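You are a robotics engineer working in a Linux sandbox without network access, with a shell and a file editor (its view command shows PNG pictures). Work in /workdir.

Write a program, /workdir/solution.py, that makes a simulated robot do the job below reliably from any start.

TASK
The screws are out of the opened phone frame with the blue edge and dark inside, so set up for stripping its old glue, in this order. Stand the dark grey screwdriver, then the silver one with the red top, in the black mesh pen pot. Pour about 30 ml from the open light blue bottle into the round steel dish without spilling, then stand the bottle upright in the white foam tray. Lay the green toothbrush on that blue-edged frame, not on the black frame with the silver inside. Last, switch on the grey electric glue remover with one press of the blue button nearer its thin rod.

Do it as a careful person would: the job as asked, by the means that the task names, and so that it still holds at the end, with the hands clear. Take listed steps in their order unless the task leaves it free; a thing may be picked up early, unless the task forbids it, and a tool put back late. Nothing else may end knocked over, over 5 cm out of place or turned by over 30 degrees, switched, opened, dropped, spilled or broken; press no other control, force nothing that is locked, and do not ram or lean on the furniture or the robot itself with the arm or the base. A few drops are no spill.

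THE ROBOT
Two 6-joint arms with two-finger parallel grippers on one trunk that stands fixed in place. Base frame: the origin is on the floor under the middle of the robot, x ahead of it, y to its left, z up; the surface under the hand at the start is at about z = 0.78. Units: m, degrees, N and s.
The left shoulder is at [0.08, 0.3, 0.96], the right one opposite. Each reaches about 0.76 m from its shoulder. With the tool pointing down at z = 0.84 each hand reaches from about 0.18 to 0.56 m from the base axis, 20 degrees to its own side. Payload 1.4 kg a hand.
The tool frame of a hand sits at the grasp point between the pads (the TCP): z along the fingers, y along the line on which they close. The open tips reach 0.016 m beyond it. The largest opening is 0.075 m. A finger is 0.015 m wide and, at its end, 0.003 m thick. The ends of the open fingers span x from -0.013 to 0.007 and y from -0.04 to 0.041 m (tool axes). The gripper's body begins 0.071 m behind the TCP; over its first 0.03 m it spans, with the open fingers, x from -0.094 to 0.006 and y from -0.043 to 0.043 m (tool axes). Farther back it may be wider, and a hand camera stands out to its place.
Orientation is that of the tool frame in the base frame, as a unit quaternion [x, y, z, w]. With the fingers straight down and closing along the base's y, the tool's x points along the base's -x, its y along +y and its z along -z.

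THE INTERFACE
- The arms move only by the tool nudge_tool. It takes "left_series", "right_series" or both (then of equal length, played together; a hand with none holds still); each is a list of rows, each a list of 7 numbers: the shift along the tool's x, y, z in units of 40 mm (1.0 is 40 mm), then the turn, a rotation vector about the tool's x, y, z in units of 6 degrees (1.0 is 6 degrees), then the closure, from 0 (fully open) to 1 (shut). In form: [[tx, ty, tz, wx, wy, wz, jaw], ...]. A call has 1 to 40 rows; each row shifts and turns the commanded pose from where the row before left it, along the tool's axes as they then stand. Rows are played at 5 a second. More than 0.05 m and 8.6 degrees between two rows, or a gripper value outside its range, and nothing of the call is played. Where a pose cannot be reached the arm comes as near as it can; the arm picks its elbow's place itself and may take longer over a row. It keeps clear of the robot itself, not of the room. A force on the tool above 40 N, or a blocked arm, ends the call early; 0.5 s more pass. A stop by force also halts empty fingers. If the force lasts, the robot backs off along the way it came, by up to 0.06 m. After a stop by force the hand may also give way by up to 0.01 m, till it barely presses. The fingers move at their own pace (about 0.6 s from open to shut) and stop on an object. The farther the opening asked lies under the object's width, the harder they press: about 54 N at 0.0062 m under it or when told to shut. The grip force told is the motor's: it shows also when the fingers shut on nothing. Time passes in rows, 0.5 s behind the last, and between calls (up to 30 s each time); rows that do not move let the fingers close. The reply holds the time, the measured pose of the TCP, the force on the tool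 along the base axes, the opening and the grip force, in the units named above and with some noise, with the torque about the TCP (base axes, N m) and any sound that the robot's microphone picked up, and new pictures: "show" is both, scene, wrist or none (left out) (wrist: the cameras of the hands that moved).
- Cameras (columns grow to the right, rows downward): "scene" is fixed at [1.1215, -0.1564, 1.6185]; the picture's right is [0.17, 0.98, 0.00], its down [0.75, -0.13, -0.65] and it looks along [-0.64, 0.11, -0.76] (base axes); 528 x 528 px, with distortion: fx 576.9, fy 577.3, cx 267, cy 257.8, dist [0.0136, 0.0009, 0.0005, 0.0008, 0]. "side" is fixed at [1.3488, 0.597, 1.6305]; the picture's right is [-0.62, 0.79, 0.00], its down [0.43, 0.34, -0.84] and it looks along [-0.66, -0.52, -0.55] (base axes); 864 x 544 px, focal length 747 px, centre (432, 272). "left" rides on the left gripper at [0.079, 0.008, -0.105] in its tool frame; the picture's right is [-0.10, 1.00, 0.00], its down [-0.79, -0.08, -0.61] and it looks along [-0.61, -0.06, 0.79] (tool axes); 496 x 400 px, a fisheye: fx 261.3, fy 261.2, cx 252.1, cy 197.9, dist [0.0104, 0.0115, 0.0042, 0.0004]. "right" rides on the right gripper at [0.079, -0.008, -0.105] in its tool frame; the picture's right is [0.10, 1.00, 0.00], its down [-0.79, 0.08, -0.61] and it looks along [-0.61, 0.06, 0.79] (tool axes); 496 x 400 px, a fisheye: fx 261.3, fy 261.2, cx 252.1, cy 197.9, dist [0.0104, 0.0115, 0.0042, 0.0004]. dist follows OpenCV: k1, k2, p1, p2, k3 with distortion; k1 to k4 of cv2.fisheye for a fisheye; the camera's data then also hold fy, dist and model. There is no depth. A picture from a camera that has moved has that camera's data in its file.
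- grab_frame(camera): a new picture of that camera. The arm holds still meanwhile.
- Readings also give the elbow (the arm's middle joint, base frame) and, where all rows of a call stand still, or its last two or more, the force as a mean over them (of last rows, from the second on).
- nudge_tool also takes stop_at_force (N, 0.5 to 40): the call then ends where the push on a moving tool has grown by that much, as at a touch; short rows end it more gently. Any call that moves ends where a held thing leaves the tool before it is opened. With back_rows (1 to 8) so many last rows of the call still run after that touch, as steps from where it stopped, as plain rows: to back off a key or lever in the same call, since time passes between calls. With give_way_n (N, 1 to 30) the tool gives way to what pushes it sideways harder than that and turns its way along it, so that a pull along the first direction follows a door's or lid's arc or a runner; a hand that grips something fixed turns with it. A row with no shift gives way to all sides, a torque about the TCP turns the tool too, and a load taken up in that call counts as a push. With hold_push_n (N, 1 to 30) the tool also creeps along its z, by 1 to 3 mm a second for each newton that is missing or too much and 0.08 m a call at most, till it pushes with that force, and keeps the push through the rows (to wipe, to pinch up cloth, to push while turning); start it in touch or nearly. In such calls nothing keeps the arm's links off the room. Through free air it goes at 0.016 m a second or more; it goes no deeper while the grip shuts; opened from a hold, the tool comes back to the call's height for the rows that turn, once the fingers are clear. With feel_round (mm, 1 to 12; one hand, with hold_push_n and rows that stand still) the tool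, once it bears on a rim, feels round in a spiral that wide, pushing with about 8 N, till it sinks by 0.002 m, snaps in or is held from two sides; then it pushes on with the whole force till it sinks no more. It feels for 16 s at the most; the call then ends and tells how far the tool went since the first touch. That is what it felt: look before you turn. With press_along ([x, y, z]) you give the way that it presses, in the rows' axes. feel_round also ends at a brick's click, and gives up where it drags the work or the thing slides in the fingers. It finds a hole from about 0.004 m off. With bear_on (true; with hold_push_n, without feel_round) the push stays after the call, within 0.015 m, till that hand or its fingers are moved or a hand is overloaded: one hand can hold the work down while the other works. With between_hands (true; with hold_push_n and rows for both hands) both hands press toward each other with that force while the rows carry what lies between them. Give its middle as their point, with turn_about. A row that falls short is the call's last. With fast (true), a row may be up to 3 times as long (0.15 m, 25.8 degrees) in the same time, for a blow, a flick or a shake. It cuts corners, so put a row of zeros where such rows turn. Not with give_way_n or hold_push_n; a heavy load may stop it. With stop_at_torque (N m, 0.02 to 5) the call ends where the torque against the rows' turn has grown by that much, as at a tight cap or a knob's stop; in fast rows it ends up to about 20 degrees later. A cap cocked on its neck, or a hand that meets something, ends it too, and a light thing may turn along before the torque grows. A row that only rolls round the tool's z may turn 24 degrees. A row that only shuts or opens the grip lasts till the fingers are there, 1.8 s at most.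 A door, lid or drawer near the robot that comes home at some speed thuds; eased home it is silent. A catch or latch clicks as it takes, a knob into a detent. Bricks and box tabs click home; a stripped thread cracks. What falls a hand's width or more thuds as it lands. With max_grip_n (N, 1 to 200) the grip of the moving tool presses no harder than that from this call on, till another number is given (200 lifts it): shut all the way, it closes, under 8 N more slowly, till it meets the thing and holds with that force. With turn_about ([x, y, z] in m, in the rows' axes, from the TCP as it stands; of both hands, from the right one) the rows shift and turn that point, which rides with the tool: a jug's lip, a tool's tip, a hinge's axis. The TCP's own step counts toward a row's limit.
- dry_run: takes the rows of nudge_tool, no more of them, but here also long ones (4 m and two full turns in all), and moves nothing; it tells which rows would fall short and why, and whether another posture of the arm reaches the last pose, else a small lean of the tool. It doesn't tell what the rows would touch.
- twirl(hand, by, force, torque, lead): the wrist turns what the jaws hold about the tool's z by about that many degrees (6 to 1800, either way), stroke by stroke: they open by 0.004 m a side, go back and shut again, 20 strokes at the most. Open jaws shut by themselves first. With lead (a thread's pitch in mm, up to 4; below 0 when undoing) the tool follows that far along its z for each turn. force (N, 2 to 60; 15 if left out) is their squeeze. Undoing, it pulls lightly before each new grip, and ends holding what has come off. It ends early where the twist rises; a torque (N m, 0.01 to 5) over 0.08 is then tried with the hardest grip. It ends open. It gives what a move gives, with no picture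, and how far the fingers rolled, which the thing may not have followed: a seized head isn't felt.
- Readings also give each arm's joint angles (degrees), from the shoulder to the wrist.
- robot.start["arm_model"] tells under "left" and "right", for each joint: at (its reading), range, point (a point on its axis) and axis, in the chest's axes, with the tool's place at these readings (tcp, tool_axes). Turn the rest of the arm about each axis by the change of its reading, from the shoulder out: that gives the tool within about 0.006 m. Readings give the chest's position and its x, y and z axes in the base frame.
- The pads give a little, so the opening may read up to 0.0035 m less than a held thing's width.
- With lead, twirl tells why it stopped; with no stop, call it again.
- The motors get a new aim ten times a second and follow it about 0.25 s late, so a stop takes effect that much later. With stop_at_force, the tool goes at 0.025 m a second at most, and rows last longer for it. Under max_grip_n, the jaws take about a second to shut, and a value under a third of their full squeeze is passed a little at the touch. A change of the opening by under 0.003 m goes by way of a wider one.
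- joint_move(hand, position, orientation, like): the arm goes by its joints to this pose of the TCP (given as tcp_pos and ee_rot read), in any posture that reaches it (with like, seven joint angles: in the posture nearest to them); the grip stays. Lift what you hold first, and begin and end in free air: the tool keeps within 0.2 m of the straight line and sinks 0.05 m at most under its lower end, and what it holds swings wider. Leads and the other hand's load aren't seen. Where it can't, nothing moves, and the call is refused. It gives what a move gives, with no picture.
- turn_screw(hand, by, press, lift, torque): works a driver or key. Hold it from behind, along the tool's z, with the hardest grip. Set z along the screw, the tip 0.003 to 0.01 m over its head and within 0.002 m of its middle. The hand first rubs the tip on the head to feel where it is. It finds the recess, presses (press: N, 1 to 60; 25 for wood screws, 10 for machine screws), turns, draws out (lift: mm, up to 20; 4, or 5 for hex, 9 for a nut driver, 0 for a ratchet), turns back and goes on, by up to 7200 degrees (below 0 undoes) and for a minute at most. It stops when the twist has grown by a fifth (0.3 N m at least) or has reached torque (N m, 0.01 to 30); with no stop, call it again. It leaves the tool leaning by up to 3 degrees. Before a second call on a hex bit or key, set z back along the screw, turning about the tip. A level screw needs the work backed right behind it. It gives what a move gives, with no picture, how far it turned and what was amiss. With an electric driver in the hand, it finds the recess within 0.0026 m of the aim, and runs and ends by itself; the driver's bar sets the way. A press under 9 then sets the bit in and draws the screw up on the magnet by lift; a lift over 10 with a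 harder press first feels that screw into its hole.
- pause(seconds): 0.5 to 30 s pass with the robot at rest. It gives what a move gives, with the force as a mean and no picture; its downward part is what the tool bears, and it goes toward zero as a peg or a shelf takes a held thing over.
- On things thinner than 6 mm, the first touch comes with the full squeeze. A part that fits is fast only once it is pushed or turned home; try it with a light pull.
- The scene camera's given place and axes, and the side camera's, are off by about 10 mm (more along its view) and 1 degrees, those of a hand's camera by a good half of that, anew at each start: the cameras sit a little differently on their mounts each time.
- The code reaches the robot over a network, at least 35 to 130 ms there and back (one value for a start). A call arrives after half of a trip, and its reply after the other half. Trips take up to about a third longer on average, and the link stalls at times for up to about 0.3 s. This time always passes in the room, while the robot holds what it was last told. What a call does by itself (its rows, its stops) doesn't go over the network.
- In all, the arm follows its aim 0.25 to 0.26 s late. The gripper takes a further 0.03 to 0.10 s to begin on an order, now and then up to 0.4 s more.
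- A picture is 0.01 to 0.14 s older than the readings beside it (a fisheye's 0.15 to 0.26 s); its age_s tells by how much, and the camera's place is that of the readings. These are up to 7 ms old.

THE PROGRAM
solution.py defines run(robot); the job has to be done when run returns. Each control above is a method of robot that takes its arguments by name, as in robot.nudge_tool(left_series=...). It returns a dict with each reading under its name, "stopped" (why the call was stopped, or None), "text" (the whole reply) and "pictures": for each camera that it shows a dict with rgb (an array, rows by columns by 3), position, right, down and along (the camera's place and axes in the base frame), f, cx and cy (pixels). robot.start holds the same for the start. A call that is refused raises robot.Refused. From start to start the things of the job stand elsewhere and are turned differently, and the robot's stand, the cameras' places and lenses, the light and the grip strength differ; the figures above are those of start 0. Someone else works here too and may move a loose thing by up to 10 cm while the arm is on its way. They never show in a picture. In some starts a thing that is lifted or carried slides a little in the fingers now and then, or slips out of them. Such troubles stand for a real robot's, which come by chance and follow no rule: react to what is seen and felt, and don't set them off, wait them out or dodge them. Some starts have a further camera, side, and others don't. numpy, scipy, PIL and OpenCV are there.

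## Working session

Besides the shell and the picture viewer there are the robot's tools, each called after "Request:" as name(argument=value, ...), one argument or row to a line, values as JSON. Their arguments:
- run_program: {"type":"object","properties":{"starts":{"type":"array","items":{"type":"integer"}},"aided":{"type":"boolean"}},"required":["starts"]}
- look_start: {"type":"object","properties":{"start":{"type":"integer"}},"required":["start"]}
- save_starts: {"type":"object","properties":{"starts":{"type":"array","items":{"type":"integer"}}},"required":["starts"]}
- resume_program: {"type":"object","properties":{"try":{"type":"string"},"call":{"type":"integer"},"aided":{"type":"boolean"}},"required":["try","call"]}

Start 0 reads:
time: 0.0
left_tcp_pos: [0.3981, 0.3025, 0.8847]
left_ee_rot: [0.001, 1.0, 0.003, 0.003]
left_ft_force: [-0.3, 0.6, 0.3]
left_ft_torque: [0.03, 0.03, -0.01]
left_grip_width: 0.075
left_grip_force: 0.1
left_joint angles: [-0.3, 26.7, 0.0, 93.2, 59.7, 90.3, -0.3]
left_elbow: [0.199, 0.3011, 1.1959]
right_tcp_pos: [0.3937, -0.2971, 0.8841]
right_ee_rot: [-0.004, 1.0, 0.003, -0.007]
right_ft_force: [0.9, 0.2, -1.2]
right_ft_torque: [0.0, 0.0, 0.01]
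right_grip_width: 0.075
right_grip_force: 0.1
right_joint angles: [0.3, 26.8, 0.0, 93.4, 60.5, 89.6, -0.2]
right_elbow: [0.1988, -0.2991, 1.1961]
chest position: [-0.0, 0.0001, 0.9599]
chest axes: [[1.0, 0.0, 0.0], [0.0, 1.0, 0.0], [0.0, 0.0, 1.0]]
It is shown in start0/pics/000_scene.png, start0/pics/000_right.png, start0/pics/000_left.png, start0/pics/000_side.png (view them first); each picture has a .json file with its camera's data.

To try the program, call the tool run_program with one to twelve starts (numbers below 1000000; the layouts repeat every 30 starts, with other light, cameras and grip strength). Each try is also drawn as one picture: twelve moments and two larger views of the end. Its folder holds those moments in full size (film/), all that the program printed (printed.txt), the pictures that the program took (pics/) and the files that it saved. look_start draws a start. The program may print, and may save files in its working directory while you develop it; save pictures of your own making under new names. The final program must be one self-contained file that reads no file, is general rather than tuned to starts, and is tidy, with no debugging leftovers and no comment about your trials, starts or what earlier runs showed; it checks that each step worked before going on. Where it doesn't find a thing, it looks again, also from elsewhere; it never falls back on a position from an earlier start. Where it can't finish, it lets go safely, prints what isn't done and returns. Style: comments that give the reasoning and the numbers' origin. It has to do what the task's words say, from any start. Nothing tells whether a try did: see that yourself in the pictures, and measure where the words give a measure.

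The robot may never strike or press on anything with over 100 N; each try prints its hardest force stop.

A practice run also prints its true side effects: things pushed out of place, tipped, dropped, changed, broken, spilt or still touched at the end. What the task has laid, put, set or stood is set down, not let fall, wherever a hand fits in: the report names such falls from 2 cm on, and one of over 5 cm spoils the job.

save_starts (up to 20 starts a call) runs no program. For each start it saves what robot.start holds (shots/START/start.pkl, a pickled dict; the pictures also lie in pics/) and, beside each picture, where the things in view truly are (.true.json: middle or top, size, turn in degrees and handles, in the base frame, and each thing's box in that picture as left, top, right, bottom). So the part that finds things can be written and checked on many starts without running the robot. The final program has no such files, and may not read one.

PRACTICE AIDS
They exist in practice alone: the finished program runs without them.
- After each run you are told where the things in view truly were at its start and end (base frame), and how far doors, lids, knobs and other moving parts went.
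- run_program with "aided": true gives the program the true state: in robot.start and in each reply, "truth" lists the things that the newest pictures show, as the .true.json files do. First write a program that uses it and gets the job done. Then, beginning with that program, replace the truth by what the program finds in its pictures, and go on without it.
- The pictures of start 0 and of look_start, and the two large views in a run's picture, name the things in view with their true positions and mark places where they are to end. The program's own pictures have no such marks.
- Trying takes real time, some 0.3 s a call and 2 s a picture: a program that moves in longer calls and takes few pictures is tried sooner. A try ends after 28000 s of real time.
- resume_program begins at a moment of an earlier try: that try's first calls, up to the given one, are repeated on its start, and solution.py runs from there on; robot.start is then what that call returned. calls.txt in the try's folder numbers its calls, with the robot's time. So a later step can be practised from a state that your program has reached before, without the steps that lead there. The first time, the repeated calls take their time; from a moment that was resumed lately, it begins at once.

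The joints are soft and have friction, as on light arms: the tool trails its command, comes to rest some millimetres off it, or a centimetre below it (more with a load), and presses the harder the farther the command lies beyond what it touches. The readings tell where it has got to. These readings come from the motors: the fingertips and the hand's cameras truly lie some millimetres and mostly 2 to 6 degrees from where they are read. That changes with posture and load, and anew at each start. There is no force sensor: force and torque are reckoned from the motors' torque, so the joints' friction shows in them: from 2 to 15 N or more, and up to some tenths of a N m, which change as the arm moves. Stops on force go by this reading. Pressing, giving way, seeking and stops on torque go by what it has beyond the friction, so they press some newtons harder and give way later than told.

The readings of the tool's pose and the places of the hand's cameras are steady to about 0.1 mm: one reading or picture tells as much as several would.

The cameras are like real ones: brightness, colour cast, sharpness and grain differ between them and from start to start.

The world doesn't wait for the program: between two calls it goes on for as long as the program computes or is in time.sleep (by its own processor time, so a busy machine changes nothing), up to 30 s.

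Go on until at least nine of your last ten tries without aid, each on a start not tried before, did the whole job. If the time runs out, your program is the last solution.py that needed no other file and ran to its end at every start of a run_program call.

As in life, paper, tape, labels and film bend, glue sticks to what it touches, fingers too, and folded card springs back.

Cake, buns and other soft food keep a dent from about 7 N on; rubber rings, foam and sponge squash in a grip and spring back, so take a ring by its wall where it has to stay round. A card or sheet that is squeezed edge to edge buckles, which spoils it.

```bash
cd /workdir; ls -laR . | head -60; cat start0/pics/*.json; nproc; free -g; python3 -c "import cv2, scipy, numpy, sys; print(cv2.__version__, scipy.__version__, numpy.__version__, sys.version)"; pip list 2>/dev/null
```

```text
.:
total 16
drwxr-xr-x  4 agent agent 4096 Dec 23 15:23 .
drwxr-xr-x 22 root  root  4096 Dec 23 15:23 ..
drwxr-xr-x  2 agent agent 4096 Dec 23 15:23 pics
drwxr-xr-x  3 agent agent 4096 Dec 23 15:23 start0

./pics:
total 8
drwxr-xr-x 2 agent agent 4096 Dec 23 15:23 .
drwxr-xr-x 4 agent agent 4096 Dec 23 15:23 ..

./start0:
total 12
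drwxr-xr-x 3 agent agent 4096 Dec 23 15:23 .
drwxr-xr-x 4 agent agent 4096 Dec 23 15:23 ..
drwxr-xr-x 2 agent agent 4096 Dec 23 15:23 pics

./start0/pics:
total 1792
drwxr-xr-x 2 agent agent   4096 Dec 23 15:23 .
drwxr-xr-x 3 agent agent   4096 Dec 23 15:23 ..
-rw-r--r-- 1 agent agent    273 Jan  1  1970 000_left.json
-rw-r--r-- 1 agent agent 294449 Jan  1  1970 000_left.png
-rw-r--r-- 1 agent agent    272 Jan  1  1970 000_right.json
-rw-r--r-- 1 agent agent 312851 Jan  1  1970 000_right.png
-rw-r--r-- 1 agent agent    274 Jan  1  1970 000_scene.json
-rw-r--r-- 1 agent agent 458665 Jan  1  1970 000_scene.png
-rw-r--r-- 1 agent agent    197 Jan  1  1970 000_side.json
-rw-r--r-- 1 agent agent 738041 Jan  1  1970 000_side.png
{"position": [0.3182, 0.3109, 0.9894], "right": [0.0976, 0.9952, 0.0058], "down": [0.7839, -0.0805, 0.6157], "along": [0.6132, -0.0555, -0.788], "f": 261.3, "cx": 252.1, "cy": 197.9, "fy": 261.2, "dist": [0.0104, 0.0115, 0.0042, 0.0004], "model": "fisheye", "age_s": 0.222}{"position": [0.3165, -0.3071, 0.9907], "right": [-0.1075, 0.9941, 0.009], "down": [0.7945, 0.0805, 0.602], "along": [0.5977, 0.0719, -0.7985], "f": 261.3, "cx": 252.1, "cy": 197.9, "fy": 261.2, "dist": [0.0104, 0.0115, 0.0042, 0.0004], "model": "fisheye", "age_s": 0.194}{"position": [1.1215, -0.1564, 1.6185], "right": [0.1749, 0.9846, 0.0], "down": [0.7488, -0.133, -0.6492], "along": [-0.6392, 0.1136, -0.7606], "f": 576.9, "cx": 267.0, "cy": 257.8, "fy": 577.3, "dist": [0.0136, 0.0009, 0.0005, 0.0008, 0], "model": "radial", "age_s": 0.072}{"position": [1.3488, 0.597, 1.6305], "right": [-0.6156, 0.7881, 0.0], "down": [0.4316, 0.3371, -0.8367], "along": [-0.6594, -0.5151, -0.5476], "f": 747.3, "cx": 432.0, "cy": 272.0, "age_s": 0.123}2
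               total        used        free      shared  buff/cache   available
Mem:               3           0           3           0           0           3
Swap:              0           0           0
4.12.0 1.16.1 2.3.5 3.13.15 (main, Aug  5 2026, 12:25:43) [GCC 15.3.0]
```

View /workdir/start0/pics/000_scene.png

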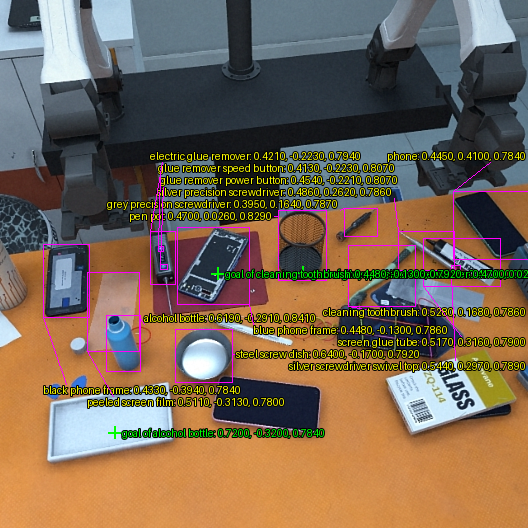

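View /workdir/start0/pics/000_side.png

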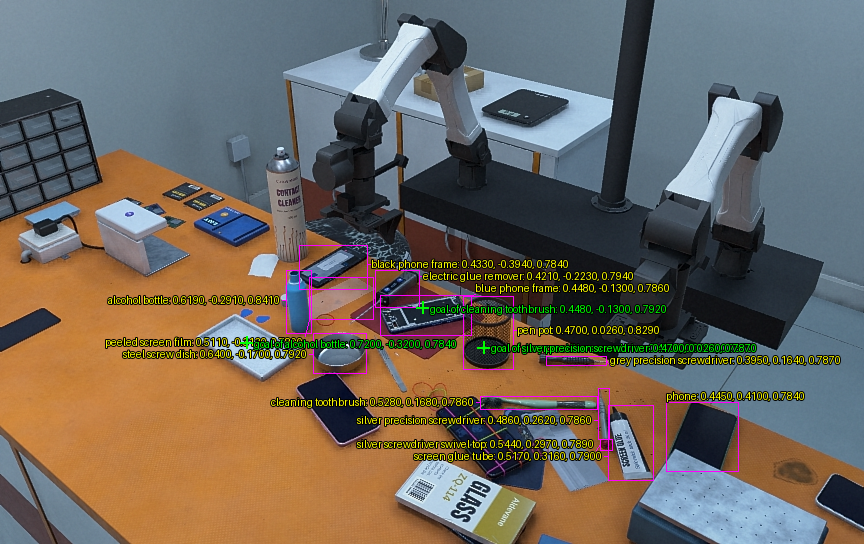

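View /workdir/start0/pics/000_left.png

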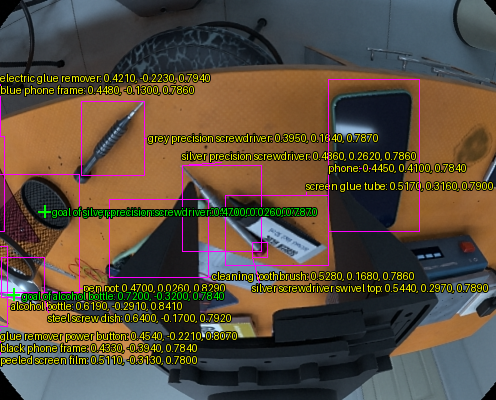

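View /workdir/start0/pics/000_right.png

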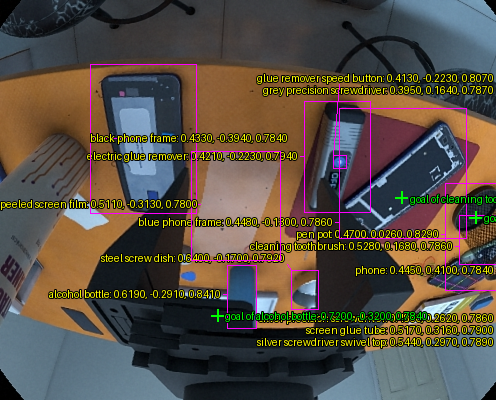

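Request:
save_starts(
  starts=[0,1,2,3,4,5,6,7,8,9,10,11,12,13,14,15,16,17,18,19],
)

```text
shots/0: start.pkl, pics/000_scene.true.json, pics/000_right.true.json, pics/000_left.true.json, pics/000_side.true.json
shots/1: start.pkl, pics/000_scene.true.json, pics/000_right.true.json, pics/000_left.true.json, pics/000_side.true.json
shots/2: start.pkl, pics/000_scene.true.json, pics/000_right.true.json, pics/000_left.true.json, pics/000_side.true.json
shots/3: start.pkl, pics/000_scene.true.json, pics/000_right.true.json, pics/000_left.true.json, pics/000_side.true.json
shots/4: start.pkl, pics/000_scene.true.json, pics/000_right.true.json, pics/000_left.true.json, pics/000_side.true.json
shots/5: start.pkl, pics/000_scene.true.json, pics/000_right.true.json, pics/000_left.true.json, pics/000_side.true.json
shots/6: start.pkl, pics/000_scene.true.json, pics/000_right.true.json, pics/000_left.true.json, pics/000_side.true.json
shots/7: start.pkl, pics/000_scene.true.json, pics/000_right.true.json, pics/000_left.true.json, pics/000_side.true.json
shots/8: start.pkl, pics/000_scene.true.json, pics/000_right.true.json, pics/000_left.true.json, pics/000_side.true.json
shots/9: start.pkl, pics/000_scene.true.json, pics/000_right.true.json, pics/000_left.true.json, pics/000_side.true.json
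shots/10: start.pkl, pics/000_scene.true.json, pics/000_right.true.json, pics/000_left.true.json, pics/000_side.true.json
shots/11: start.pkl, pics/000_scene.true.json, pics/000_right.true.json, pics/000_left.true.json, pics/000_side.true.json
shots/12: start.pkl, pics/000_scene.true.json, pics/000_right.true.json, pics/000_left.true.json, pics/000_side.true.json
shots/13: start.pkl, pics/000_scene.true.json, pics/000_right.true.json, pics/000_left.true.json, pics/000_side.true.json
shots/14: start.pkl, pics/000_scene.true.json, pics/000_right.true.json, pics/000_left.true.json, pics/000_side.true.json
shots/15: start.pkl, pics/000_scene.true.json, pics/000_right.true.json, pics/000_left.true.json, pics/000_side.true.json
shots/16: start.pkl, pics/000_scene.true.json, pics/000_right.true.json, pics/000_left.true.json, pics/000_side.true.json
shots/17: start.pkl, pics/000_scene.true.json, pics/000_right.true.json, pics/000_left.true.json, pics/000_side.true.json
shots/18: start.pkl, pics/000_scene.true.json, pics/000_right.true.json, pics/000_left.true.json, pics/000_side.true.json
shots/19: start.pkl, pics/000_scene.true.json, pics/000_right.true.json, pics/000_left.true.json, pics/000_side.true.json
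```

```bash
cd /workdir; ls shots/0 shots/0/pics; cat shots/0/pics/000_scene.true.json; echo; python3 -c "
import pickle
d=pickle.load(open('shots/0/start.pkl','rb'))
for k,v in d.items():
    if k=='pictures':
        for c,p in v.items(): print(c,{a:(b.shape if a=='rgb' else b) for a,b in p.items()})
    else: print(k,':',v)
"
```

```text
shots/0:
pics
start.pkl

shots/0/pics:
000_left.json
000_left.png
000_left.true.json
000_right.json
000_right.png
000_right.true.json
000_scene.json
000_scene.png
000_scene.true.json
000_side.json
000_side.png
000_side.true.json
{"time_s": 0.0, "things": [{"name": "grey precision screwdriver", "centre": [0.395, 0.164, 0.787], "size": [0.107, 0.014, 0.014], "yaw": 125.0, "tilt": 2, "foot_top_z": [0.778, 0.796], "box": [344, 208, 377, 236]}, {"name": "pen pot", "centre": [0.47, 0.026, 0.829], "size": [0.08, 0.08, 0.098], "yaw": 82.0, "tilt": 0, "foot_top_z": [0.78, 0.878], "box": [278, 210, 326, 280]}, {"name": "silver precision screwdriver", "centre": [0.486, 0.262, 0.786], "size": [0.128, 0.011, 0.011], "yaw": -148.0, "tilt": 2, "foot_top_z": [0.779, 0.794], "box": [398, 231, 454, 270]}, {"name": "alcohol bottle", "centre": [0.619, -0.291, 0.841], "size": [0.037, 0.037, 0.123], "yaw": -57.0, "tilt": 0, "foot_top_z": [0.78, 0.903], "box": [106, 315, 140, 371]}, {"name": "steel screw dish", "centre": [0.64, -0.17, 0.792], "size": [0.092, 0.09, 0.025], "yaw": -90.0, "tilt": 0, "foot_top_z": [0.78, 0.805], "box": [175, 329, 232, 382]}, {"name": "foam screen tray", "top": [0.72, -0.32, 0.784], "size": [0.166, 0.078], "yaw": -90.0}, {"name": "cleaning toothbrush", "centre": [0.528, 0.168, 0.786], "size": [0.188, 0.019, 0.011], "yaw": -56.0, "tilt": 0, "foot_top_z": [0.78, 0.791], "box": [348, 245, 415, 306]}, {"name": "blue phone frame",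 "centre": [0.448, -0.13, 0.786], "size": [0.075, 0.162, 0.009], "yaw": -123.0, "tilt": 0, "foot_top_z": [0.782, 0.791], "box": [177, 227, 249, 304]}, {"name": "glue remover power button", "centre": [0.454, -0.221, 0.807], "handles": [[0.454, -0.221, 0.808]], "moves": "slides", "axis": [0.0, 0.0, -1.0], "now": -0.0, "shut_open": [0.0, 0.002], "box": [160, 264, 167, 269]}, {"name": "glue remover speed button", "centre": [0.413, -0.223, 0.807], "handles": [[0.413, -0.223, 0.808]], "moves": "slides", "axis": [0.0, 0.0, -1.0], "now": -0.0, "shut_open": [0.0, 0.002], "box": [158, 246, 163, 251]}, {"name": "electric glue remover", "centre": [0.421, -0.223, 0.794], "size": [0.104, 0.031, 0.024], "yaw": 3.0, "tilt": 0, "foot_top_z": [0.782, 0.806], "box": [150, 231, 175, 284]}, {"name": "black phone frame", "centre": [0.433, -0.394, 0.784], "size": [0.081, 0.153, 0.009], "yaw": -90.0, "tilt": 0, "foot_top_z": [0.78, 0.789], "box": [43, 244, 89, 317]}, {"name": "screen glue tube", "centre": [0.517, 0.316, 0.79], "size": [0.144, 0.042, 0.02], "yaw": -138.0, "tilt": 0, "foot_top_z": [0.78, 0.8], "box": [423, 238, 500, 286]}, {"name": "phone", "centre": [0.445, 0.41, 0.784], "size": [0.076, 0.162, 0.009], "yaw": -82.0, "tilt": 0, "foot_top_z": [0.78, 0.789], "box": [453, 191, 528, 259]}, {"name": "peeled screen film", "centre": [0.511, -0.313, 0.78], "corners": [[0.591, -0.293, 0.781], [0.436, -0.267, 0.78], [0.428, -0.333, 0.78], [0.588, -0.365, 0.78]], "top_z": 0.783, "own_corners": [[0.436, -0.267, 0.78], [0.428, -0.333, 0.78], [0.588, -0.365, 0.78], [0.591, -0.293, 0.781]], "lies_open": 1.0, "box": [87, 272, 139, 351]}, {"name": "silver screwdriver swivel top", "centre": [0.544, 0.297, 0.789], "moves": "turns", "axis": [-0.85, -0.52, -0.03], "pivot": [0.548, 0.3, 0.789], "now":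 -0.0, "shut_open": [0.0, 360.0], "box": [451, 265, 460, 275]}]}
stopped : None
text : time: 0.0
left_tcp_pos: [0.3981, 0.3025, 0.8847]
left_ee_rot: [0.001, 1.0, 0.003, 0.003]
left_ft_force: [-0.3, 0.6, 0.3]
left_ft_torque: [0.03, 0.03, -0.01]
left_grip_width: 0.075
left_grip_force: 0.1
left_joint angles: [-0.3, 26.7, 0.0, 93.2, 59.7, 90.3, -0.3]
left_elbow: [0.199, 0.3011, 1.1959]
right_tcp_pos: [0.3937, -0.2971, 0.8841]
right_ee_rot: [-0.004, 1.0, 0.003, -0.007]
right_ft_force: [0.9, 0.2, -1.2]
right_ft_torque: [0.0, 0.0, 0.01]
right_grip_width: 0.075
right_grip_force: 0.1
right_joint angles: [0.3, 26.8, 0.0, 93.4, 60.5, 89.6, -0.2]
right_elbow: [0.1988, -0.2991, 1.1961]
chest position: [-0.0, 0.0001, 0.9599]
chest axes: [[1.0, 0.0, 0.0], [0.0, 1.0, 0.0], [0.0, 0.0, 1.0]]
time : 0.0
left_tcp_pos : [0.3981, 0.3025, 0.8847]
left_ee_rot : [0.001, 1.0, 0.003, 0.003]
left_ft_force : [-0.3, 0.6, 0.3]
left_ft_torque : [0.03, 0.03, -0.01]
left_grip_width : 0.075
left_grip_force : 0.1
left_joint angles : [-0.3, 26.7, 0.0, 93.2, 59.7, 90.3, -0.3]
left_elbow : [0.199, 0.3011, 1.1959]
right_tcp_pos : [0.3937, -0.2971, 0.8841]
right_ee_rot : [-0.004, 1.0, 0.003, -0.007]
right_ft_force : [0.9, 0.2, -1.2]
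right_ft_torque : [0.0, 0.0, 0.01]
right_grip_width : 0.075
right_grip_force : 0.1
right_joint angles : [0.3, 26.8, 0.0, 93.4, 60.5, 89.6, -0.2]
right_elbow : [0.1988, -0.2991, 1.1961]
chest position : [-0.0, 0.0001, 0.9599]
chest axes : [[1.0, 0.0, 0.0], [0.0, 1.0, 0.0], [0.0, 0.0, 1.0]]
scene {'position': array([ 1.1215, -0.1564,  1.6185]), 'right': array([0.1749, 0.9846, 0.    ]), 'down': array([ 0.7488, -0.133 , -0.6492]), 'along': array([-0.6392,  0.1136, -0.7606]), 'f': 576.9, 'cx': 267.0, 'cy': 257.8, 'fy': 577.3, 'dist': array([0.0136, 0.0009, 0.0005, 0.0008, 0.    ]), 'model': 'radial', 'age_s': 0.072, 'rgb': (528, 528, 3)}
right {'position': array([ 0.3165, -0.3071,  0.9907]), 'right': array([-0.1075,  0.9941,  0.009 ]), 'down': array([0.7945, 0.0805, 0.602 ]), 'along': array([ 0.5977,  0.0719, -0.7985]), 'f': 261.3, 'cx': 252.1, 'cy': 197.9, 'fy': 261.2, 'dist': array([0.0104, 0.0115, 0.0042, 0.0004]), 'model': 'fisheye', 'age_s': 0.194, 'rgb': (400, 496, 3)}
left {'position': array([0.3182, 0.3109, 0.9894]), 'right': array([0.0976, 0.9952, 0.0058]), 'down': array([ 0.7839, -0.0805,  0.6157]), 'along': array([ 0.6132, -0.0555, -0.788 ]), 'f': 261.3, 'cx': 252.1, 'cy': 197.9, 'fy': 261.2, 'dist': array([0.0104, 0.0115, 0.0042, 0.0004]), 'model': 'fisheye', 'age_s': 0.222, 'rgb': (400, 496, 3)}
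side {'position': array([1.3488, 0.597 , 1.6305]), 'right': array([-0.6156,  0.7881,  0.    ]), 'down': array([ 0.4316,  0.3371, -0.8367]), 'along': array([-0.6594, -0.5151, -0.5476]), 'f': 747.3, 'cx': 432.0, 'cy': 272.0, 'age_s': 0.123, 'rgb': (544, 864, 3)}
arm_model : {'left': {'at': [-0.28, 26.74, 0.0, 93.23, 59.73, 90.28, -0.33], 'range': [[-148.0, 173.0], [-88.0, 118.0], [0.0, 0.0], [2.0, 175.0], [-88.0, 88.0], [2.0, 178.0], [-118.0, 118.0]], 'point': [[0.06, 0.3, -0.0409], [0.08, 0.3001, 0.0], [0.08, 0.3001, 0.0], [0.1988, 0.3007, 0.2358], [0.441, 0.3018, 0.1653], [0.4809, 0.3021, 0.0915], [0.4416, 0.302, 0.056]], 'axis': [[0.0, 0.0, -1.0], [-0.0049, 1.0, 0.0], [0.0, 0.0, 0.0], [-0.0049, 1.0, 0.0], [-0.0049, 1.0, 0.0], [1.0, 0.0049, 0.0051], [-0.005, -0.0049, 1.0]], 'slides': [False, False, False, False, False, False, False], 'tcp': [0.3982, 0.3027, -0.0752], 'tool_axes': [[-1.0, 0.0009, -0.005], [0.0009, 1.0, 0.0049], [0.005, 0.0049, -1.0]]}, 'right': {'at': [0.31, 26.85, 0.0, 93.44, 60.5, 89.59, -0.24], 'range': [[-148.0, 173.0], [-88.0, 118.0], [0.0, 0.0], [2.0, 175.0], [-88.0, 88.0], [2.0, 178.0], [-118.0, 118.0]], 'point': [[0.06, -0.3, -0.0409], [0.08, -0.2999, 0.0], [0.08, -0.2999, 0.0], [0.1992, -0.2992, 0.2355], [0.441, -0.2979, 0.1638], [0.4795, -0.2978, 0.0893], [0.4395, -0.2977, 0.0545]], 'axis': [[0.0, 0.0, 1.0], [-0.0053, 1.0, 0.0], [0.0, 0.0, 0.0], [-0.0053, 1.0, 0.0], [-0.0053, 1.0, 0.0], [-0.9999, -0.0053, 0.0138], [-0.0138, 0.007, -0.9999]], 'slides': [False, False, False, False, False, False, False], 'tcp': [0.3937, -0.2972, -0.0759], 'tool_axes': [[-0.9999, -0.0096, 0.0138], [-0.0095, 0.9999, 0.0072], [-0.0138, 0.007, -0.9999]]}}
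```

Request:
save_starts(
  starts=[20,21,22,23,24,25,26,27,28,29,30,31,32,33,34,35,36,37,38,39],
)

```text
shots/20: start.pkl, pics/000_scene.true.json, pics/000_right.true.json, pics/000_left.true.json, pics/000_side.true.json
shots/21: start.pkl, pics/000_scene.true.json, pics/000_right.true.json, pics/000_left.true.json, pics/000_side.true.json
shots/22: start.pkl, pics/000_scene.true.json, pics/000_right.true.json, pics/000_left.true.json, pics/000_side.true.json
shots/23: start.pkl, pics/000_scene.true.json, pics/000_right.true.json, pics/000_left.true.json, pics/000_side.true.json
shots/24: start.pkl, pics/000_scene.true.json, pics/000_right.true.json, pics/000_left.true.json, pics/000_side.true.json
shots/25: start.pkl, pics/000_scene.true.json, pics/000_right.true.json, pics/000_left.true.json, pics/000_side.true.json
shots/26: start.pkl, pics/000_scene.true.json, pics/000_right.true.json, pics/000_left.true.json, pics/000_side.true.json
shots/27: start.pkl, pics/000_scene.true.json, pics/000_right.true.json, pics/000_left.true.json, pics/000_side.true.json
shots/28: start.pkl, pics/000_scene.true.json, pics/000_right.true.json, pics/000_left.true.json, pics/000_side.true.json
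shots/29: start.pkl, pics/000_scene.true.json, pics/000_right.true.json, pics/000_left.true.json, pics/000_side.true.json
shots/30: start.pkl, pics/000_scene.true.json, pics/000_right.true.json, pics/000_left.true.json, pics/000_side.true.json
shots/31: start.pkl, pics/000_scene.true.json, pics/000_right.true.json, pics/000_left.true.json, pics/000_side.true.json
shots/32: start.pkl, pics/000_scene.true.json, pics/000_right.true.json, pics/000_left.true.json, pics/000_side.true.json
shots/33: start.pkl, pics/000_scene.true.json, pics/000_right.true.json, pics/000_left.true.json, pics/000_side.true.json
shots/34: start.pkl, pics/000_scene.true.json, pics/000_right.true.json, pics/000_left.true.json, pics/000_side.true.json
shots/35: start.pkl, pics/000_scene.true.json, pics/000_right.true.json, pics/000_left.true.json, pics/000_side.true.json
shots/36: start.pkl, pics/000_scene.true.json, pics/000_right.true.json, pics/000_left.true.json, pics/000_side.true.json
shots/37: start.pkl, pics/000_scene.true.json, pics/000_right.true.json, pics/000_left.true.json, pics/000_side.true.json
shots/38: start.pkl, pics/000_scene.true.json, pics/000_right.true.json, pics/000_left.true.json, pics/000_side.true.json
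shots/39: start.pkl, pics/000_scene.true.json, pics/000_right.true.json, pics/000_left.true.json, pics/000_side.true.json
```

```bash
cd /workdir; mkdir -p view; python3 -c "
from PIL import Image
im=Image.open('shots/0/pics/000_scene.png'); im.resize((1584,1584),Image.LANCZOS).crop((0,500,1584,1450)).save('view/a.png')
ims=[Image.open(f'shots/{i}/pics/000_scene.png') for i in range(1,7)]
W=Image.new('RGB',(528*3,528*2))
for i,im in enumerate(ims): W.paste(im,(528*(i%3),528*(i//3)))
W.save('view/b.png')
"
```

```text
(no output)
```

View /workdir/view/a.png

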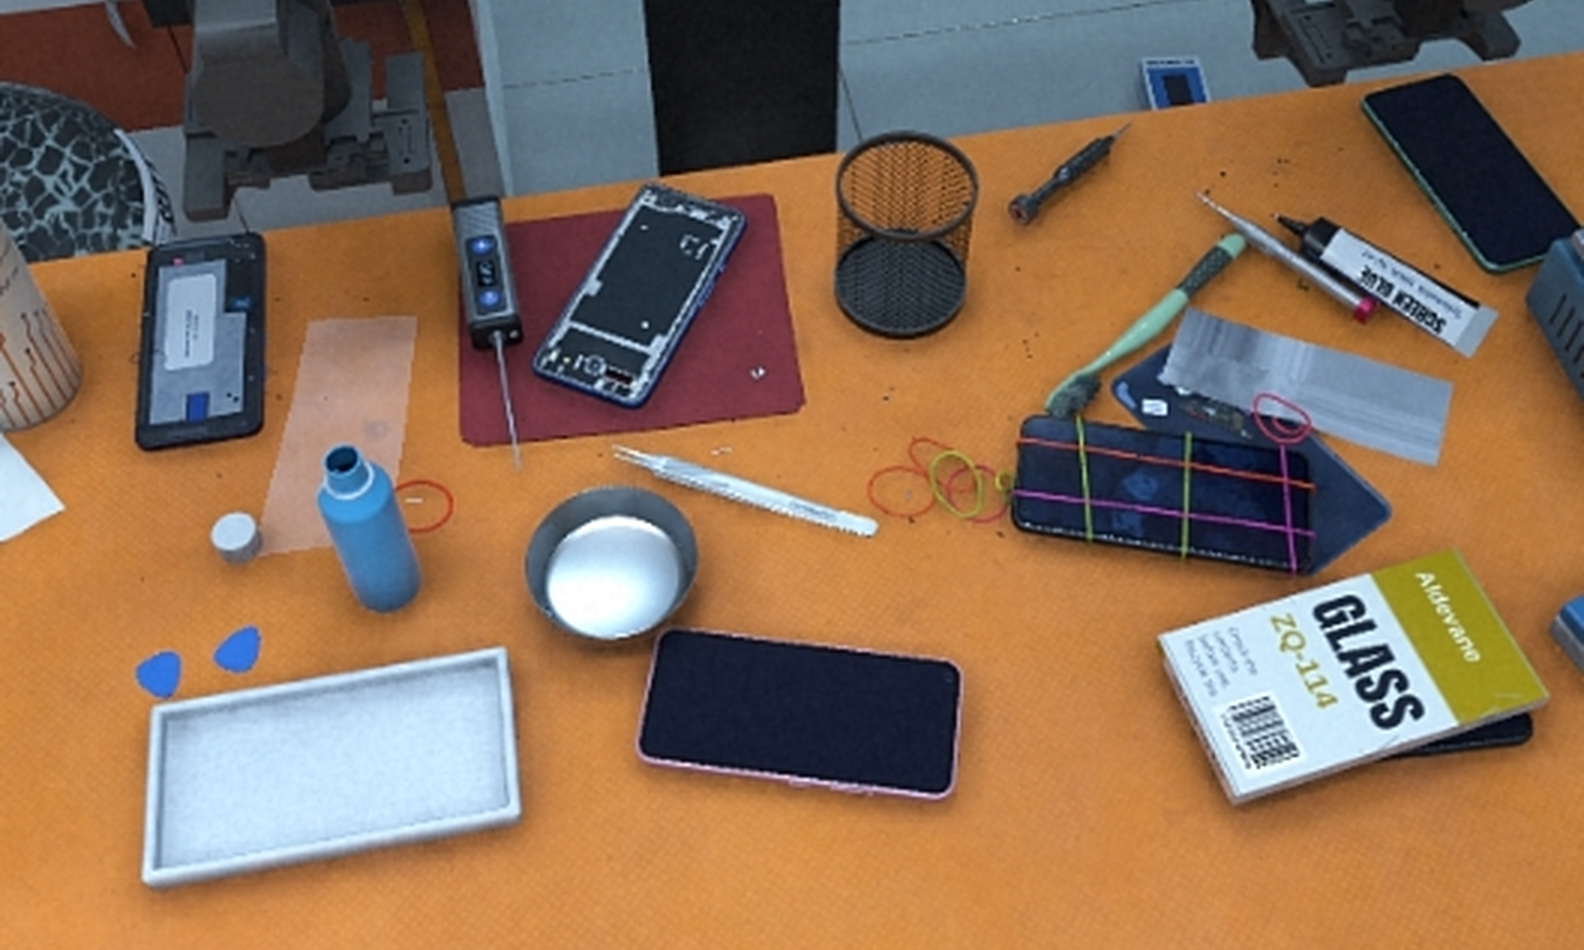

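View /workdir/view/b.png

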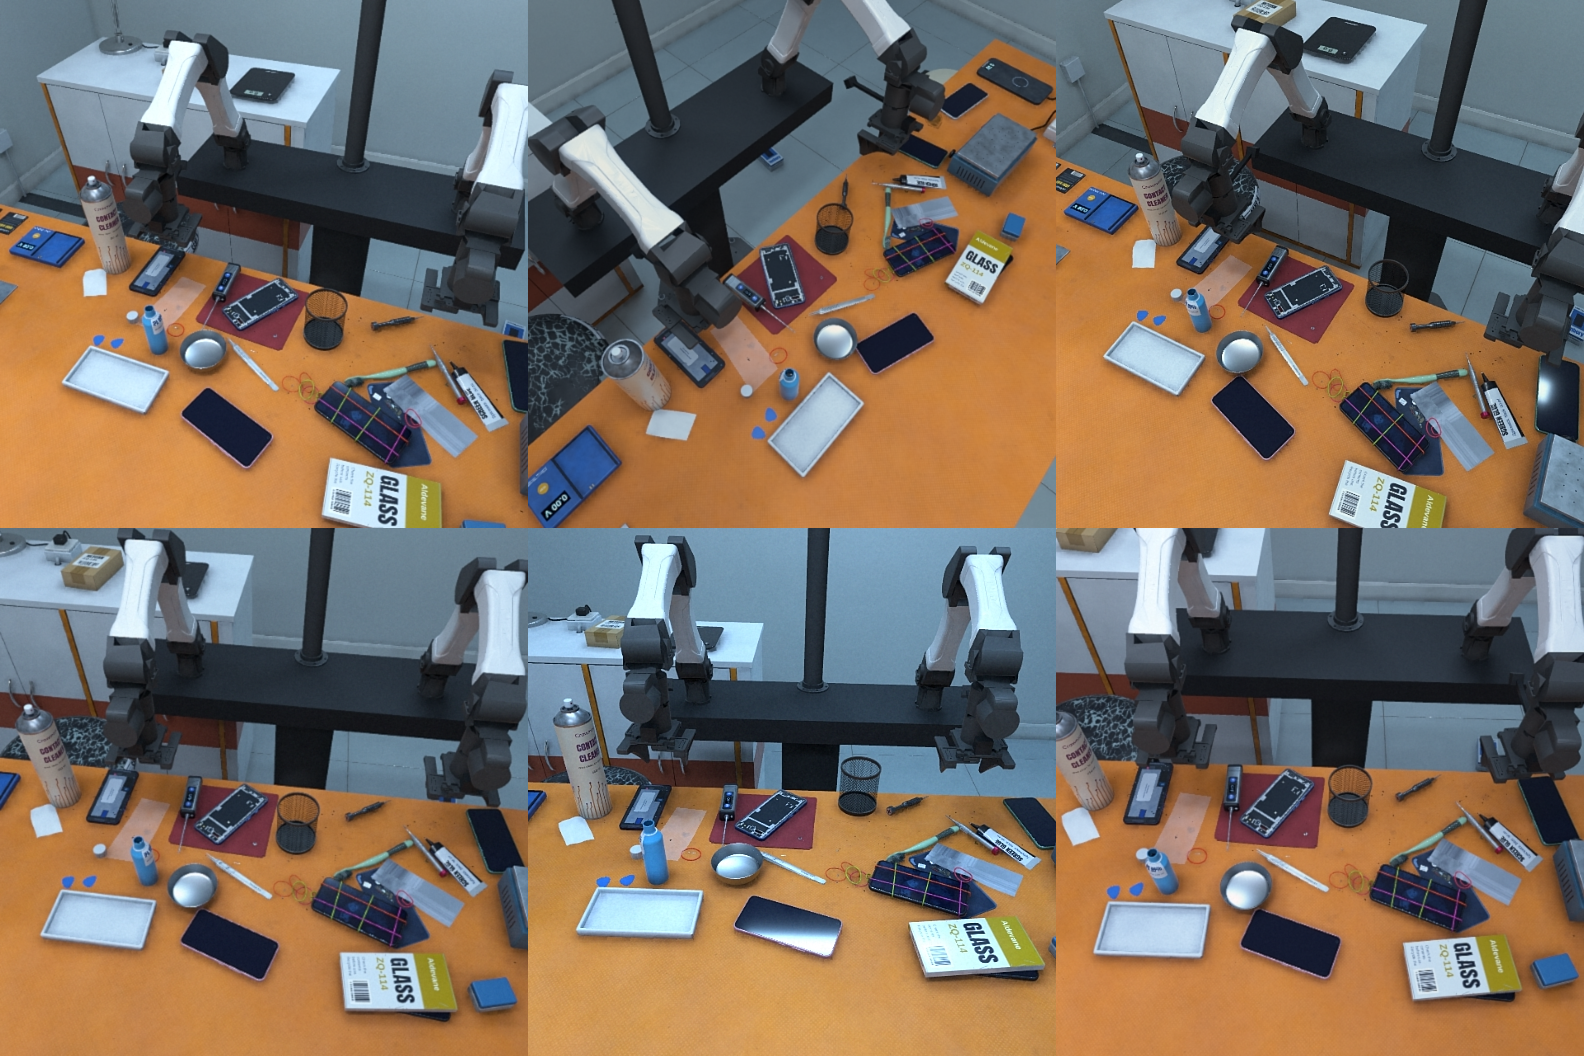

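```bash
cd /workdir; cat > tab.py <<'E'
import json,glob,pickle,numpy as np
def truth(s):
    T={}
    for f in glob.glob(f'shots/{s}/pics/*.true.json'):
        for t in json.load(open(f))['things']: T[t['name']]=t
    return T
if __name__=='__main__':
    names=set()
    TT={s:truth(s) for s in range(40)}
    for T in TT.values(): names|=set(T)
    for n in sorted(names):
        P=np.array([T[n].get('centre',T[n].get('top')) for T in TT.values() if n in T])
        Y=np.array([T[n].get('yaw',0) for T in TT.values() if n in T])
        S=np.array([T[n].get('size',[0]) for T in TT.values() if n in T])
        print(f'{n:32s}',len(P),P.min(0),P.max(0),'yaw',Y.min(),Y.max(),'size',S.min(0),S.max(0))
    for s in range(40):
        d=pickle.load(open(f'shots/{s}/start.pkl','rb'))
        p=d['pictures']; T=TT[s]
        print(s,list(p)[3:],p['scene']['position'].round(2),p['scene']['rgb'].shape[:2],round(p['scene']['f']),p['left']['rgb'].shape[:2],round(p['left']['f']),d['left_tcp_pos'],d['chest position'],T['foam screen tray']['top'],T['foam screen tray']['yaw'])
E
python3 tab.py
```

```text
SIM card                         2 [0.584 0.253 0.781] [0.584 0.253 0.781] yaw -90.0 -90.0 size [0.015 0.012 0.001] [0.015 0.012 0.001]
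alcohol bottle                   40 [ 0.252 -0.626  0.841] [ 0.64  -0.158  0.841] yaw -180.0 171.0 size [0.037 0.037 0.123] [0.037 0.037 0.123]
alcohol bottle cap               3 [ 0.53  -0.27   0.788] [ 0.53  -0.27   0.788] yaw -90.0 -90.0 size [0.024 0.024 0.016] [0.024 0.024 0.016]
black phone frame                39 [ 0.383 -0.394  0.784] [ 0.433 -0.294  0.784] yaw -90.0 -90.0 size [0.081 0.153 0.009] [0.081 0.153 0.009]
blue phone frame                 40 [ 0.224 -0.406  0.786] [ 0.448 -0.03   0.786] yaw -169.0 -123.0 size [0.075 0.162 0.009] [0.075 0.162 0.009]
cleaning toothbrush              40 [ 0.478 -0.255  0.786] [0.528 0.268 0.786] yaw -101.0 -56.0 size [0.188 0.019 0.011] [0.188 0.019 0.011]
contact cleaner can              26 [ 0.396 -0.447  0.896] [ 0.446 -0.397  0.896] yaw 154.0 154.0 size [0.066 0.066 0.231] [0.066 0.066 0.231]
contact cleaner spray button     3 [ 0.446 -0.397  1.021] [ 0.446 -0.397  1.021] yaw 0 0 size [0] [0]
electric glue remover            34 [ 0.139 -0.449  0.793] [ 0.421 -0.172  0.794] yaw -42.0 3.0 size [0.104 0.031 0.024] [0.104 0.031 0.024]
foam screen tray                 40 [ 0.283 -0.735  0.784] [ 0.72  -0.22   0.784] yaw -135.0 -90.0 size [0.166 0.078] [0.166 0.078]
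glue remover power button        39 [ 0.404 -0.221  0.807] [ 0.454 -0.121  0.807] yaw 0 0 size [0] [0]
glue remover rod                 5 [ 0.216 -0.517  0.794] [ 0.524 -0.217  0.794] yaw 0 0 size [0] [0]
glue remover speed button        34 [ 0.413 -0.223  0.807] [ 0.413 -0.123  0.807] yaw 0 0 size [0] [0]
grey precision screwdriver       40 [ 0.345 -0.163  0.787] [0.4   0.264 0.787] yaw -20.0 125.0 size [0.107 0.014 0.014] [0.107 0.014 0.014]
grey screwdriver swivel top      26 [ 0.343 -0.222  0.788] [0.429 0.229 0.789] yaw 0 0 size [0] [0]
opening pick                     3 [ 0.602 -0.309  0.78 ] [ 0.602 -0.309  0.78 ] yaw -70.0 -70.0 size [0.023 0.026 0.001] [0.023 0.026 0.001]
orange rubber band               1 [ 0.43  -0.437  0.781] [ 0.43  -0.437  0.781] yaw 0 0 size [0] [0]
peeled screen film               36 [ 0.461 -0.313  0.78 ] [ 0.511 -0.213  0.78 ] yaw 0 0 size [0] [0]
pen pot                          40 [ 0.296 -0.272  0.829] [0.503 0.157 0.829] yaw -160.0 180.0 size [0.08  0.08  0.098] [0.08  0.08  0.098]
phone                            13 [0.445 0.41  0.784] [0.445 0.41  0.784] yaw -82.0 -82.0 size [0.076 0.162 0.009] [0.076 0.162 0.009]
screen glue tube                 36 [0.517 0.316 0.79 ] [0.517 0.416 0.79 ] yaw -138.0 -138.0 size [0.144 0.042 0.02 ] [0.144 0.042 0.02 ]
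silver precision screwdriver     40 [ 0.436 -0.158  0.786] [0.528 0.362 0.786] yaw -148.0 167.0 size [0.128 0.011 0.011] [0.128 0.011 0.011]
silver screwdriver swivel top    13 [0.544 0.297 0.789] [0.544 0.397 0.789] yaw 0 0 size [0] [0]
steel screw dish                 40 [ 0.332 -0.573  0.792] [ 0.64  -0.07   0.792] yaw -135.0 82.0 size [0.092 0.09  0.025] [0.092 0.09  0.025]
steel tweezers                   1 [ 0.356 -0.488  0.781] [ 0.356 -0.488  0.781] yaw -164.0 -164.0 size [0.157 0.011 0.002] [0.157 0.011 0.002]
tweezers spring leg              1 [ 0.353 -0.489  0.785] [ 0.353 -0.489  0.785] yaw 0 0 size [0] [0]
work mat                         1 [ 0.225 -0.424  0.781] [ 0.225 -0.424  0.781] yaw -135.0 -135.0 size [0.21  0.176 0.002] [0.21  0.176 0.002]
0 ['side'] [ 1.12 -0.16  1.62] (528, 528) 577 (400, 496) 261 [0.3981, 0.3025, 0.8847] [-0.0, 0.0001, 0.9599] [0.72, -0.32, 0.784] -90.0
1 ['side'] [1.11 0.21 1.6 ] (528, 528) 493 (400, 496) 261 [0.3974, 0.2973, 0.8856] [-0.0, 0.0001, 0.96] [0.72, -0.27, 0.784] -90.0
2 ['side'] [ 0.8  -0.46  1.71] (528, 528) 466 (400, 496) 261 [0.394, 0.3007, 0.8909] [0.0001, 0.0, 0.96] [0.72, -0.27, 0.784] -90.0
3 ['side'] [1.   0.19 1.69] (528, 528) 509 (400, 496) 261 [0.3972, 0.3011, 0.8854] [-0.0, 0.0, 0.96] [0.72, -0.32, 0.784] -90.0
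4 ['side'] [1.12 0.02 1.63] (528, 528) 506 (400, 496) 261 [0.3981, 0.2973, 0.8847] [-0.0001, 0.0001, 0.9598] [0.72, -0.32, 0.784] -90.0
5 ['side'] [ 1.28 -0.01  1.41] (528, 528) 501 (400, 496) 261 [0.3979, 0.2995, 0.8851] [0.0001, -0.0, 0.96] [0.72, -0.27, 0.784] -90.0
6 ['side'] [ 1.06 -0.03  1.68] (528, 528) 531 (400, 496) 261 [0.3985, 0.3025, 0.8855] [-0.0003, 0.0, 0.9599] [0.72, -0.32, 0.784] -90.0
7 ['side'] [ 1.08 -0.08  1.66] (528, 528) 545 (400, 496) 261 [0.3968, 0.3001, 0.8855] [-0.0, 0.0, 0.9601] [0.72, -0.32, 0.784] -90.0
8 ['side'] [ 0.96 -0.3   1.71] (528, 528) 481 (400, 496) 261 [0.3982, 0.2992, 0.8853] [0.0, 0.0001, 0.96] [0.72, -0.32, 0.784] -90.0
9 ['side'] [0.98 0.2  1.69] (528, 528) 497 (400, 496) 261 [0.3974, 0.3026, 0.8861] [0.0001, -0.0002, 0.9598] [0.72, -0.27, 0.784] -90.0
10 ['side'] [1.15 0.07 1.57] (528, 528) 489 (400, 496) 261 [0.3978, 0.2969, 0.8855] [0.0, -0.0, 0.9601] [0.72, -0.27, 0.784] -90.0
11 ['side'] [1.22 0.17 1.48] (528, 528) 482 (400, 496) 261 [0.3944, 0.2992, 0.8899] [-0.0001, -0.0, 0.9599] [0.72, -0.27, 0.784] -90.0
12 ['side'] [ 0.94 -0.53  1.52] (528, 528) 504 (400, 496) 261 [0.3986, 0.3027, 0.8857] [-0.0, 0.0001, 0.9598] [0.72, -0.22, 0.784] -90.0
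13 ['side'] [ 1.12 -0.23  1.51] (528, 528) 551 (400, 496) 261 [0.3976, 0.3004, 0.8845] [-0.0, 0.0, 0.9599] [0.67, -0.22, 0.784] -90.0
14 ['side'] [ 1.06 -0.06  1.68] (528, 528) 540 (400, 496) 261 [0.3994, 0.2998, 0.8853] [-0.0001, 0.0001, 0.9602] [0.72, -0.32, 0.784] -90.0
15 ['side'] [1.05 0.15 1.5 ] (528, 528) 433 (400, 496) 261 [0.2489, 0.3139, 0.8801] [-0.0024, 0.0086, 0.96] [0.283, -0.735, 0.784] -135.0
16 ['side'] [ 1.52 -0.39  1.57] (528, 528) 720 (400, 496) 261 [0.3964, 0.2987, 0.8866] [-0.0, -0.0, 0.9601] [0.72, -0.27, 0.784] -90.0
17 ['side'] [ 1.04 -0.13  1.63] (528, 528) 540 (400, 496) 261 [0.3976, 0.3026, 0.8844] [-0.0, -0.0, 0.9598] [0.67, -0.22, 0.784] -90.0
18 ['side'] [1.   0.   1.73] (528, 528) 544 (400, 496) 261 [0.3935, 0.2994, 0.8912] [0.0001, -0.0001, 0.96] [0.72, -0.27, 0.784] -90.0
19 ['side'] [ 1.2 -0.2  2. ] (528, 528) 720 (400, 496) 261 [0.3993, 0.2998, 0.8852] [0.0002, -0.0001, 0.96] [0.72, -0.27, 0.784] -90.0
20 ['side'] [ 1.54 -0.23  1.61] (528, 528) 720 (400, 496) 261 [0.3974, 0.2998, 0.8851] [-0.0001, 0.0, 0.9601] [0.72, -0.27, 0.784] -90.0
21 ['side'] [ 1.02 -0.27  1.59] (528, 528) 516 (400, 496) 261 [0.3973, 0.2995, 0.8851] [0.0001, 0.0001, 0.9599] [0.67, -0.22, 0.784] -90.0
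22 ['side'] [1.1  0.37 1.53] (528, 528) 508 (400, 496) 261 [0.3975, 0.2994, 0.8864] [-0.0001, -0.0002, 0.9599] [0.72, -0.27, 0.784] -90.0
23 ['side'] [ 0.9  -0.62  1.96] (528, 528) 649 (400, 496) 261 [0.3994, 0.3007, 0.8852] [0.0, -0.0, 0.9599] [0.72, -0.22, 0.784] -90.0
24 ['side'] [1.07 0.31 1.6 ] (528, 528) 505 (400, 496) 261 [0.3966, 0.2999, 0.8853] [-0.0001, 0.0003, 0.9601] [0.72, -0.27, 0.784] -90.0
25 ['side'] [1.09 0.36 1.55] (528, 528) 509 (400, 496) 261 [0.397, 0.2994, 0.8849] [0.0001, -0.0, 0.96] [0.72, -0.27, 0.784] -90.0
26 ['side'] [0.93 0.3  1.72] (528, 528) 520 (400, 496) 261 [0.3984, 0.2994, 0.8862] [-0.0001, -0.0002, 0.9598] [0.72, -0.27, 0.784] -90.0
27 ['side'] [ 1.27 -0.13  1.41] (528, 528) 540 (400, 496) 261 [0.3969, 0.2976, 0.885] [-0.0, 0.0001, 0.9599] [0.72, -0.27, 0.784] -90.0
28 ['side'] [ 0.82 -0.4   1.71] (528, 528) 473 (400, 496) 261 [0.3969, 0.3007, 0.8849] [0.0001, -0.0, 0.96] [0.72, -0.22, 0.784] -90.0
29 ['side'] [ 1.25 -0.13  1.45] (528, 528) 546 (400, 496) 261 [0.3975, 0.2978, 0.8849] [-0.0001, 0.0, 0.9601] [0.72, -0.27, 0.784] -90.0
30 ['side'] [1.03 0.09 1.69] (528, 528) 496 (400, 496) 261 [0.398, 0.3028, 0.8848] [0.0, 0.0001, 0.9602] [0.72, -0.32, 0.784] -90.0
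31 ['side'] [ 1.2  -0.35  1.42] (528, 528) 570 (400, 496) 261 [0.3973, 0.3032, 0.8857] [0.0002, -0.0, 0.9601] [0.72, -0.27, 0.784] -90.0
32 ['side'] [ 0.98 -0.21  1.71] (528, 528) 494 (400, 496) 261 [0.3937, 0.3023, 0.8887] [0.0, 0.0002, 0.96] [0.72, -0.27, 0.784] -90.0
33 ['side'] [ 1.09 -0.51  1.48] (528, 528) 521 (400, 496) 261 [0.3969, 0.2993, 0.8852] [0.0, 0.0001, 0.96] [0.72, -0.32, 0.784] -90.0
34 ['side'] [ 0.91 -0.61  1.57] (528, 528) 484 (400, 496) 261 [0.3979, 0.303, 0.8849] [-0.0001, 0.0002, 0.9601] [0.72, -0.32, 0.784] -90.0
35 ['side'] [1.23 0.18 1.46] (528, 528) 480 (400, 496) 261 [0.3979, 0.2997, 0.8852] [0.0, 0.0001, 0.9597] [0.72, -0.27, 0.784] -90.0
36 ['side'] [ 1.54 -0.32  1.6 ] (528, 528) 720 (400, 496) 261 [0.3992, 0.3008, 0.8856] [0.0001, -0.0, 0.9599] [0.72, -0.32, 0.784] -90.0
37 ['side'] [ 0.9  -0.46  1.68] (528, 528) 472 (400, 496) 261 [0.3964, 0.3012, 0.8856] [0.0001, 0.0001, 0.96] [0.72, -0.32, 0.784] -90.0
38 ['side'] [ 1.11 -0.08  1.63] (528, 528) 539 (400, 496) 261 [0.3984, 0.2997, 0.8847] [0.0, -0.0001, 0.96] [0.72, -0.32, 0.784] -90.0
39 ['side'] [ 1.03 -0.31  1.63] (528, 528) 499 (400, 496) 261 [0.3972, 0.3004, 0.886] [-0.0001, 0.0003, 0.9601] [0.72, -0.27, 0.784] -90.0
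```

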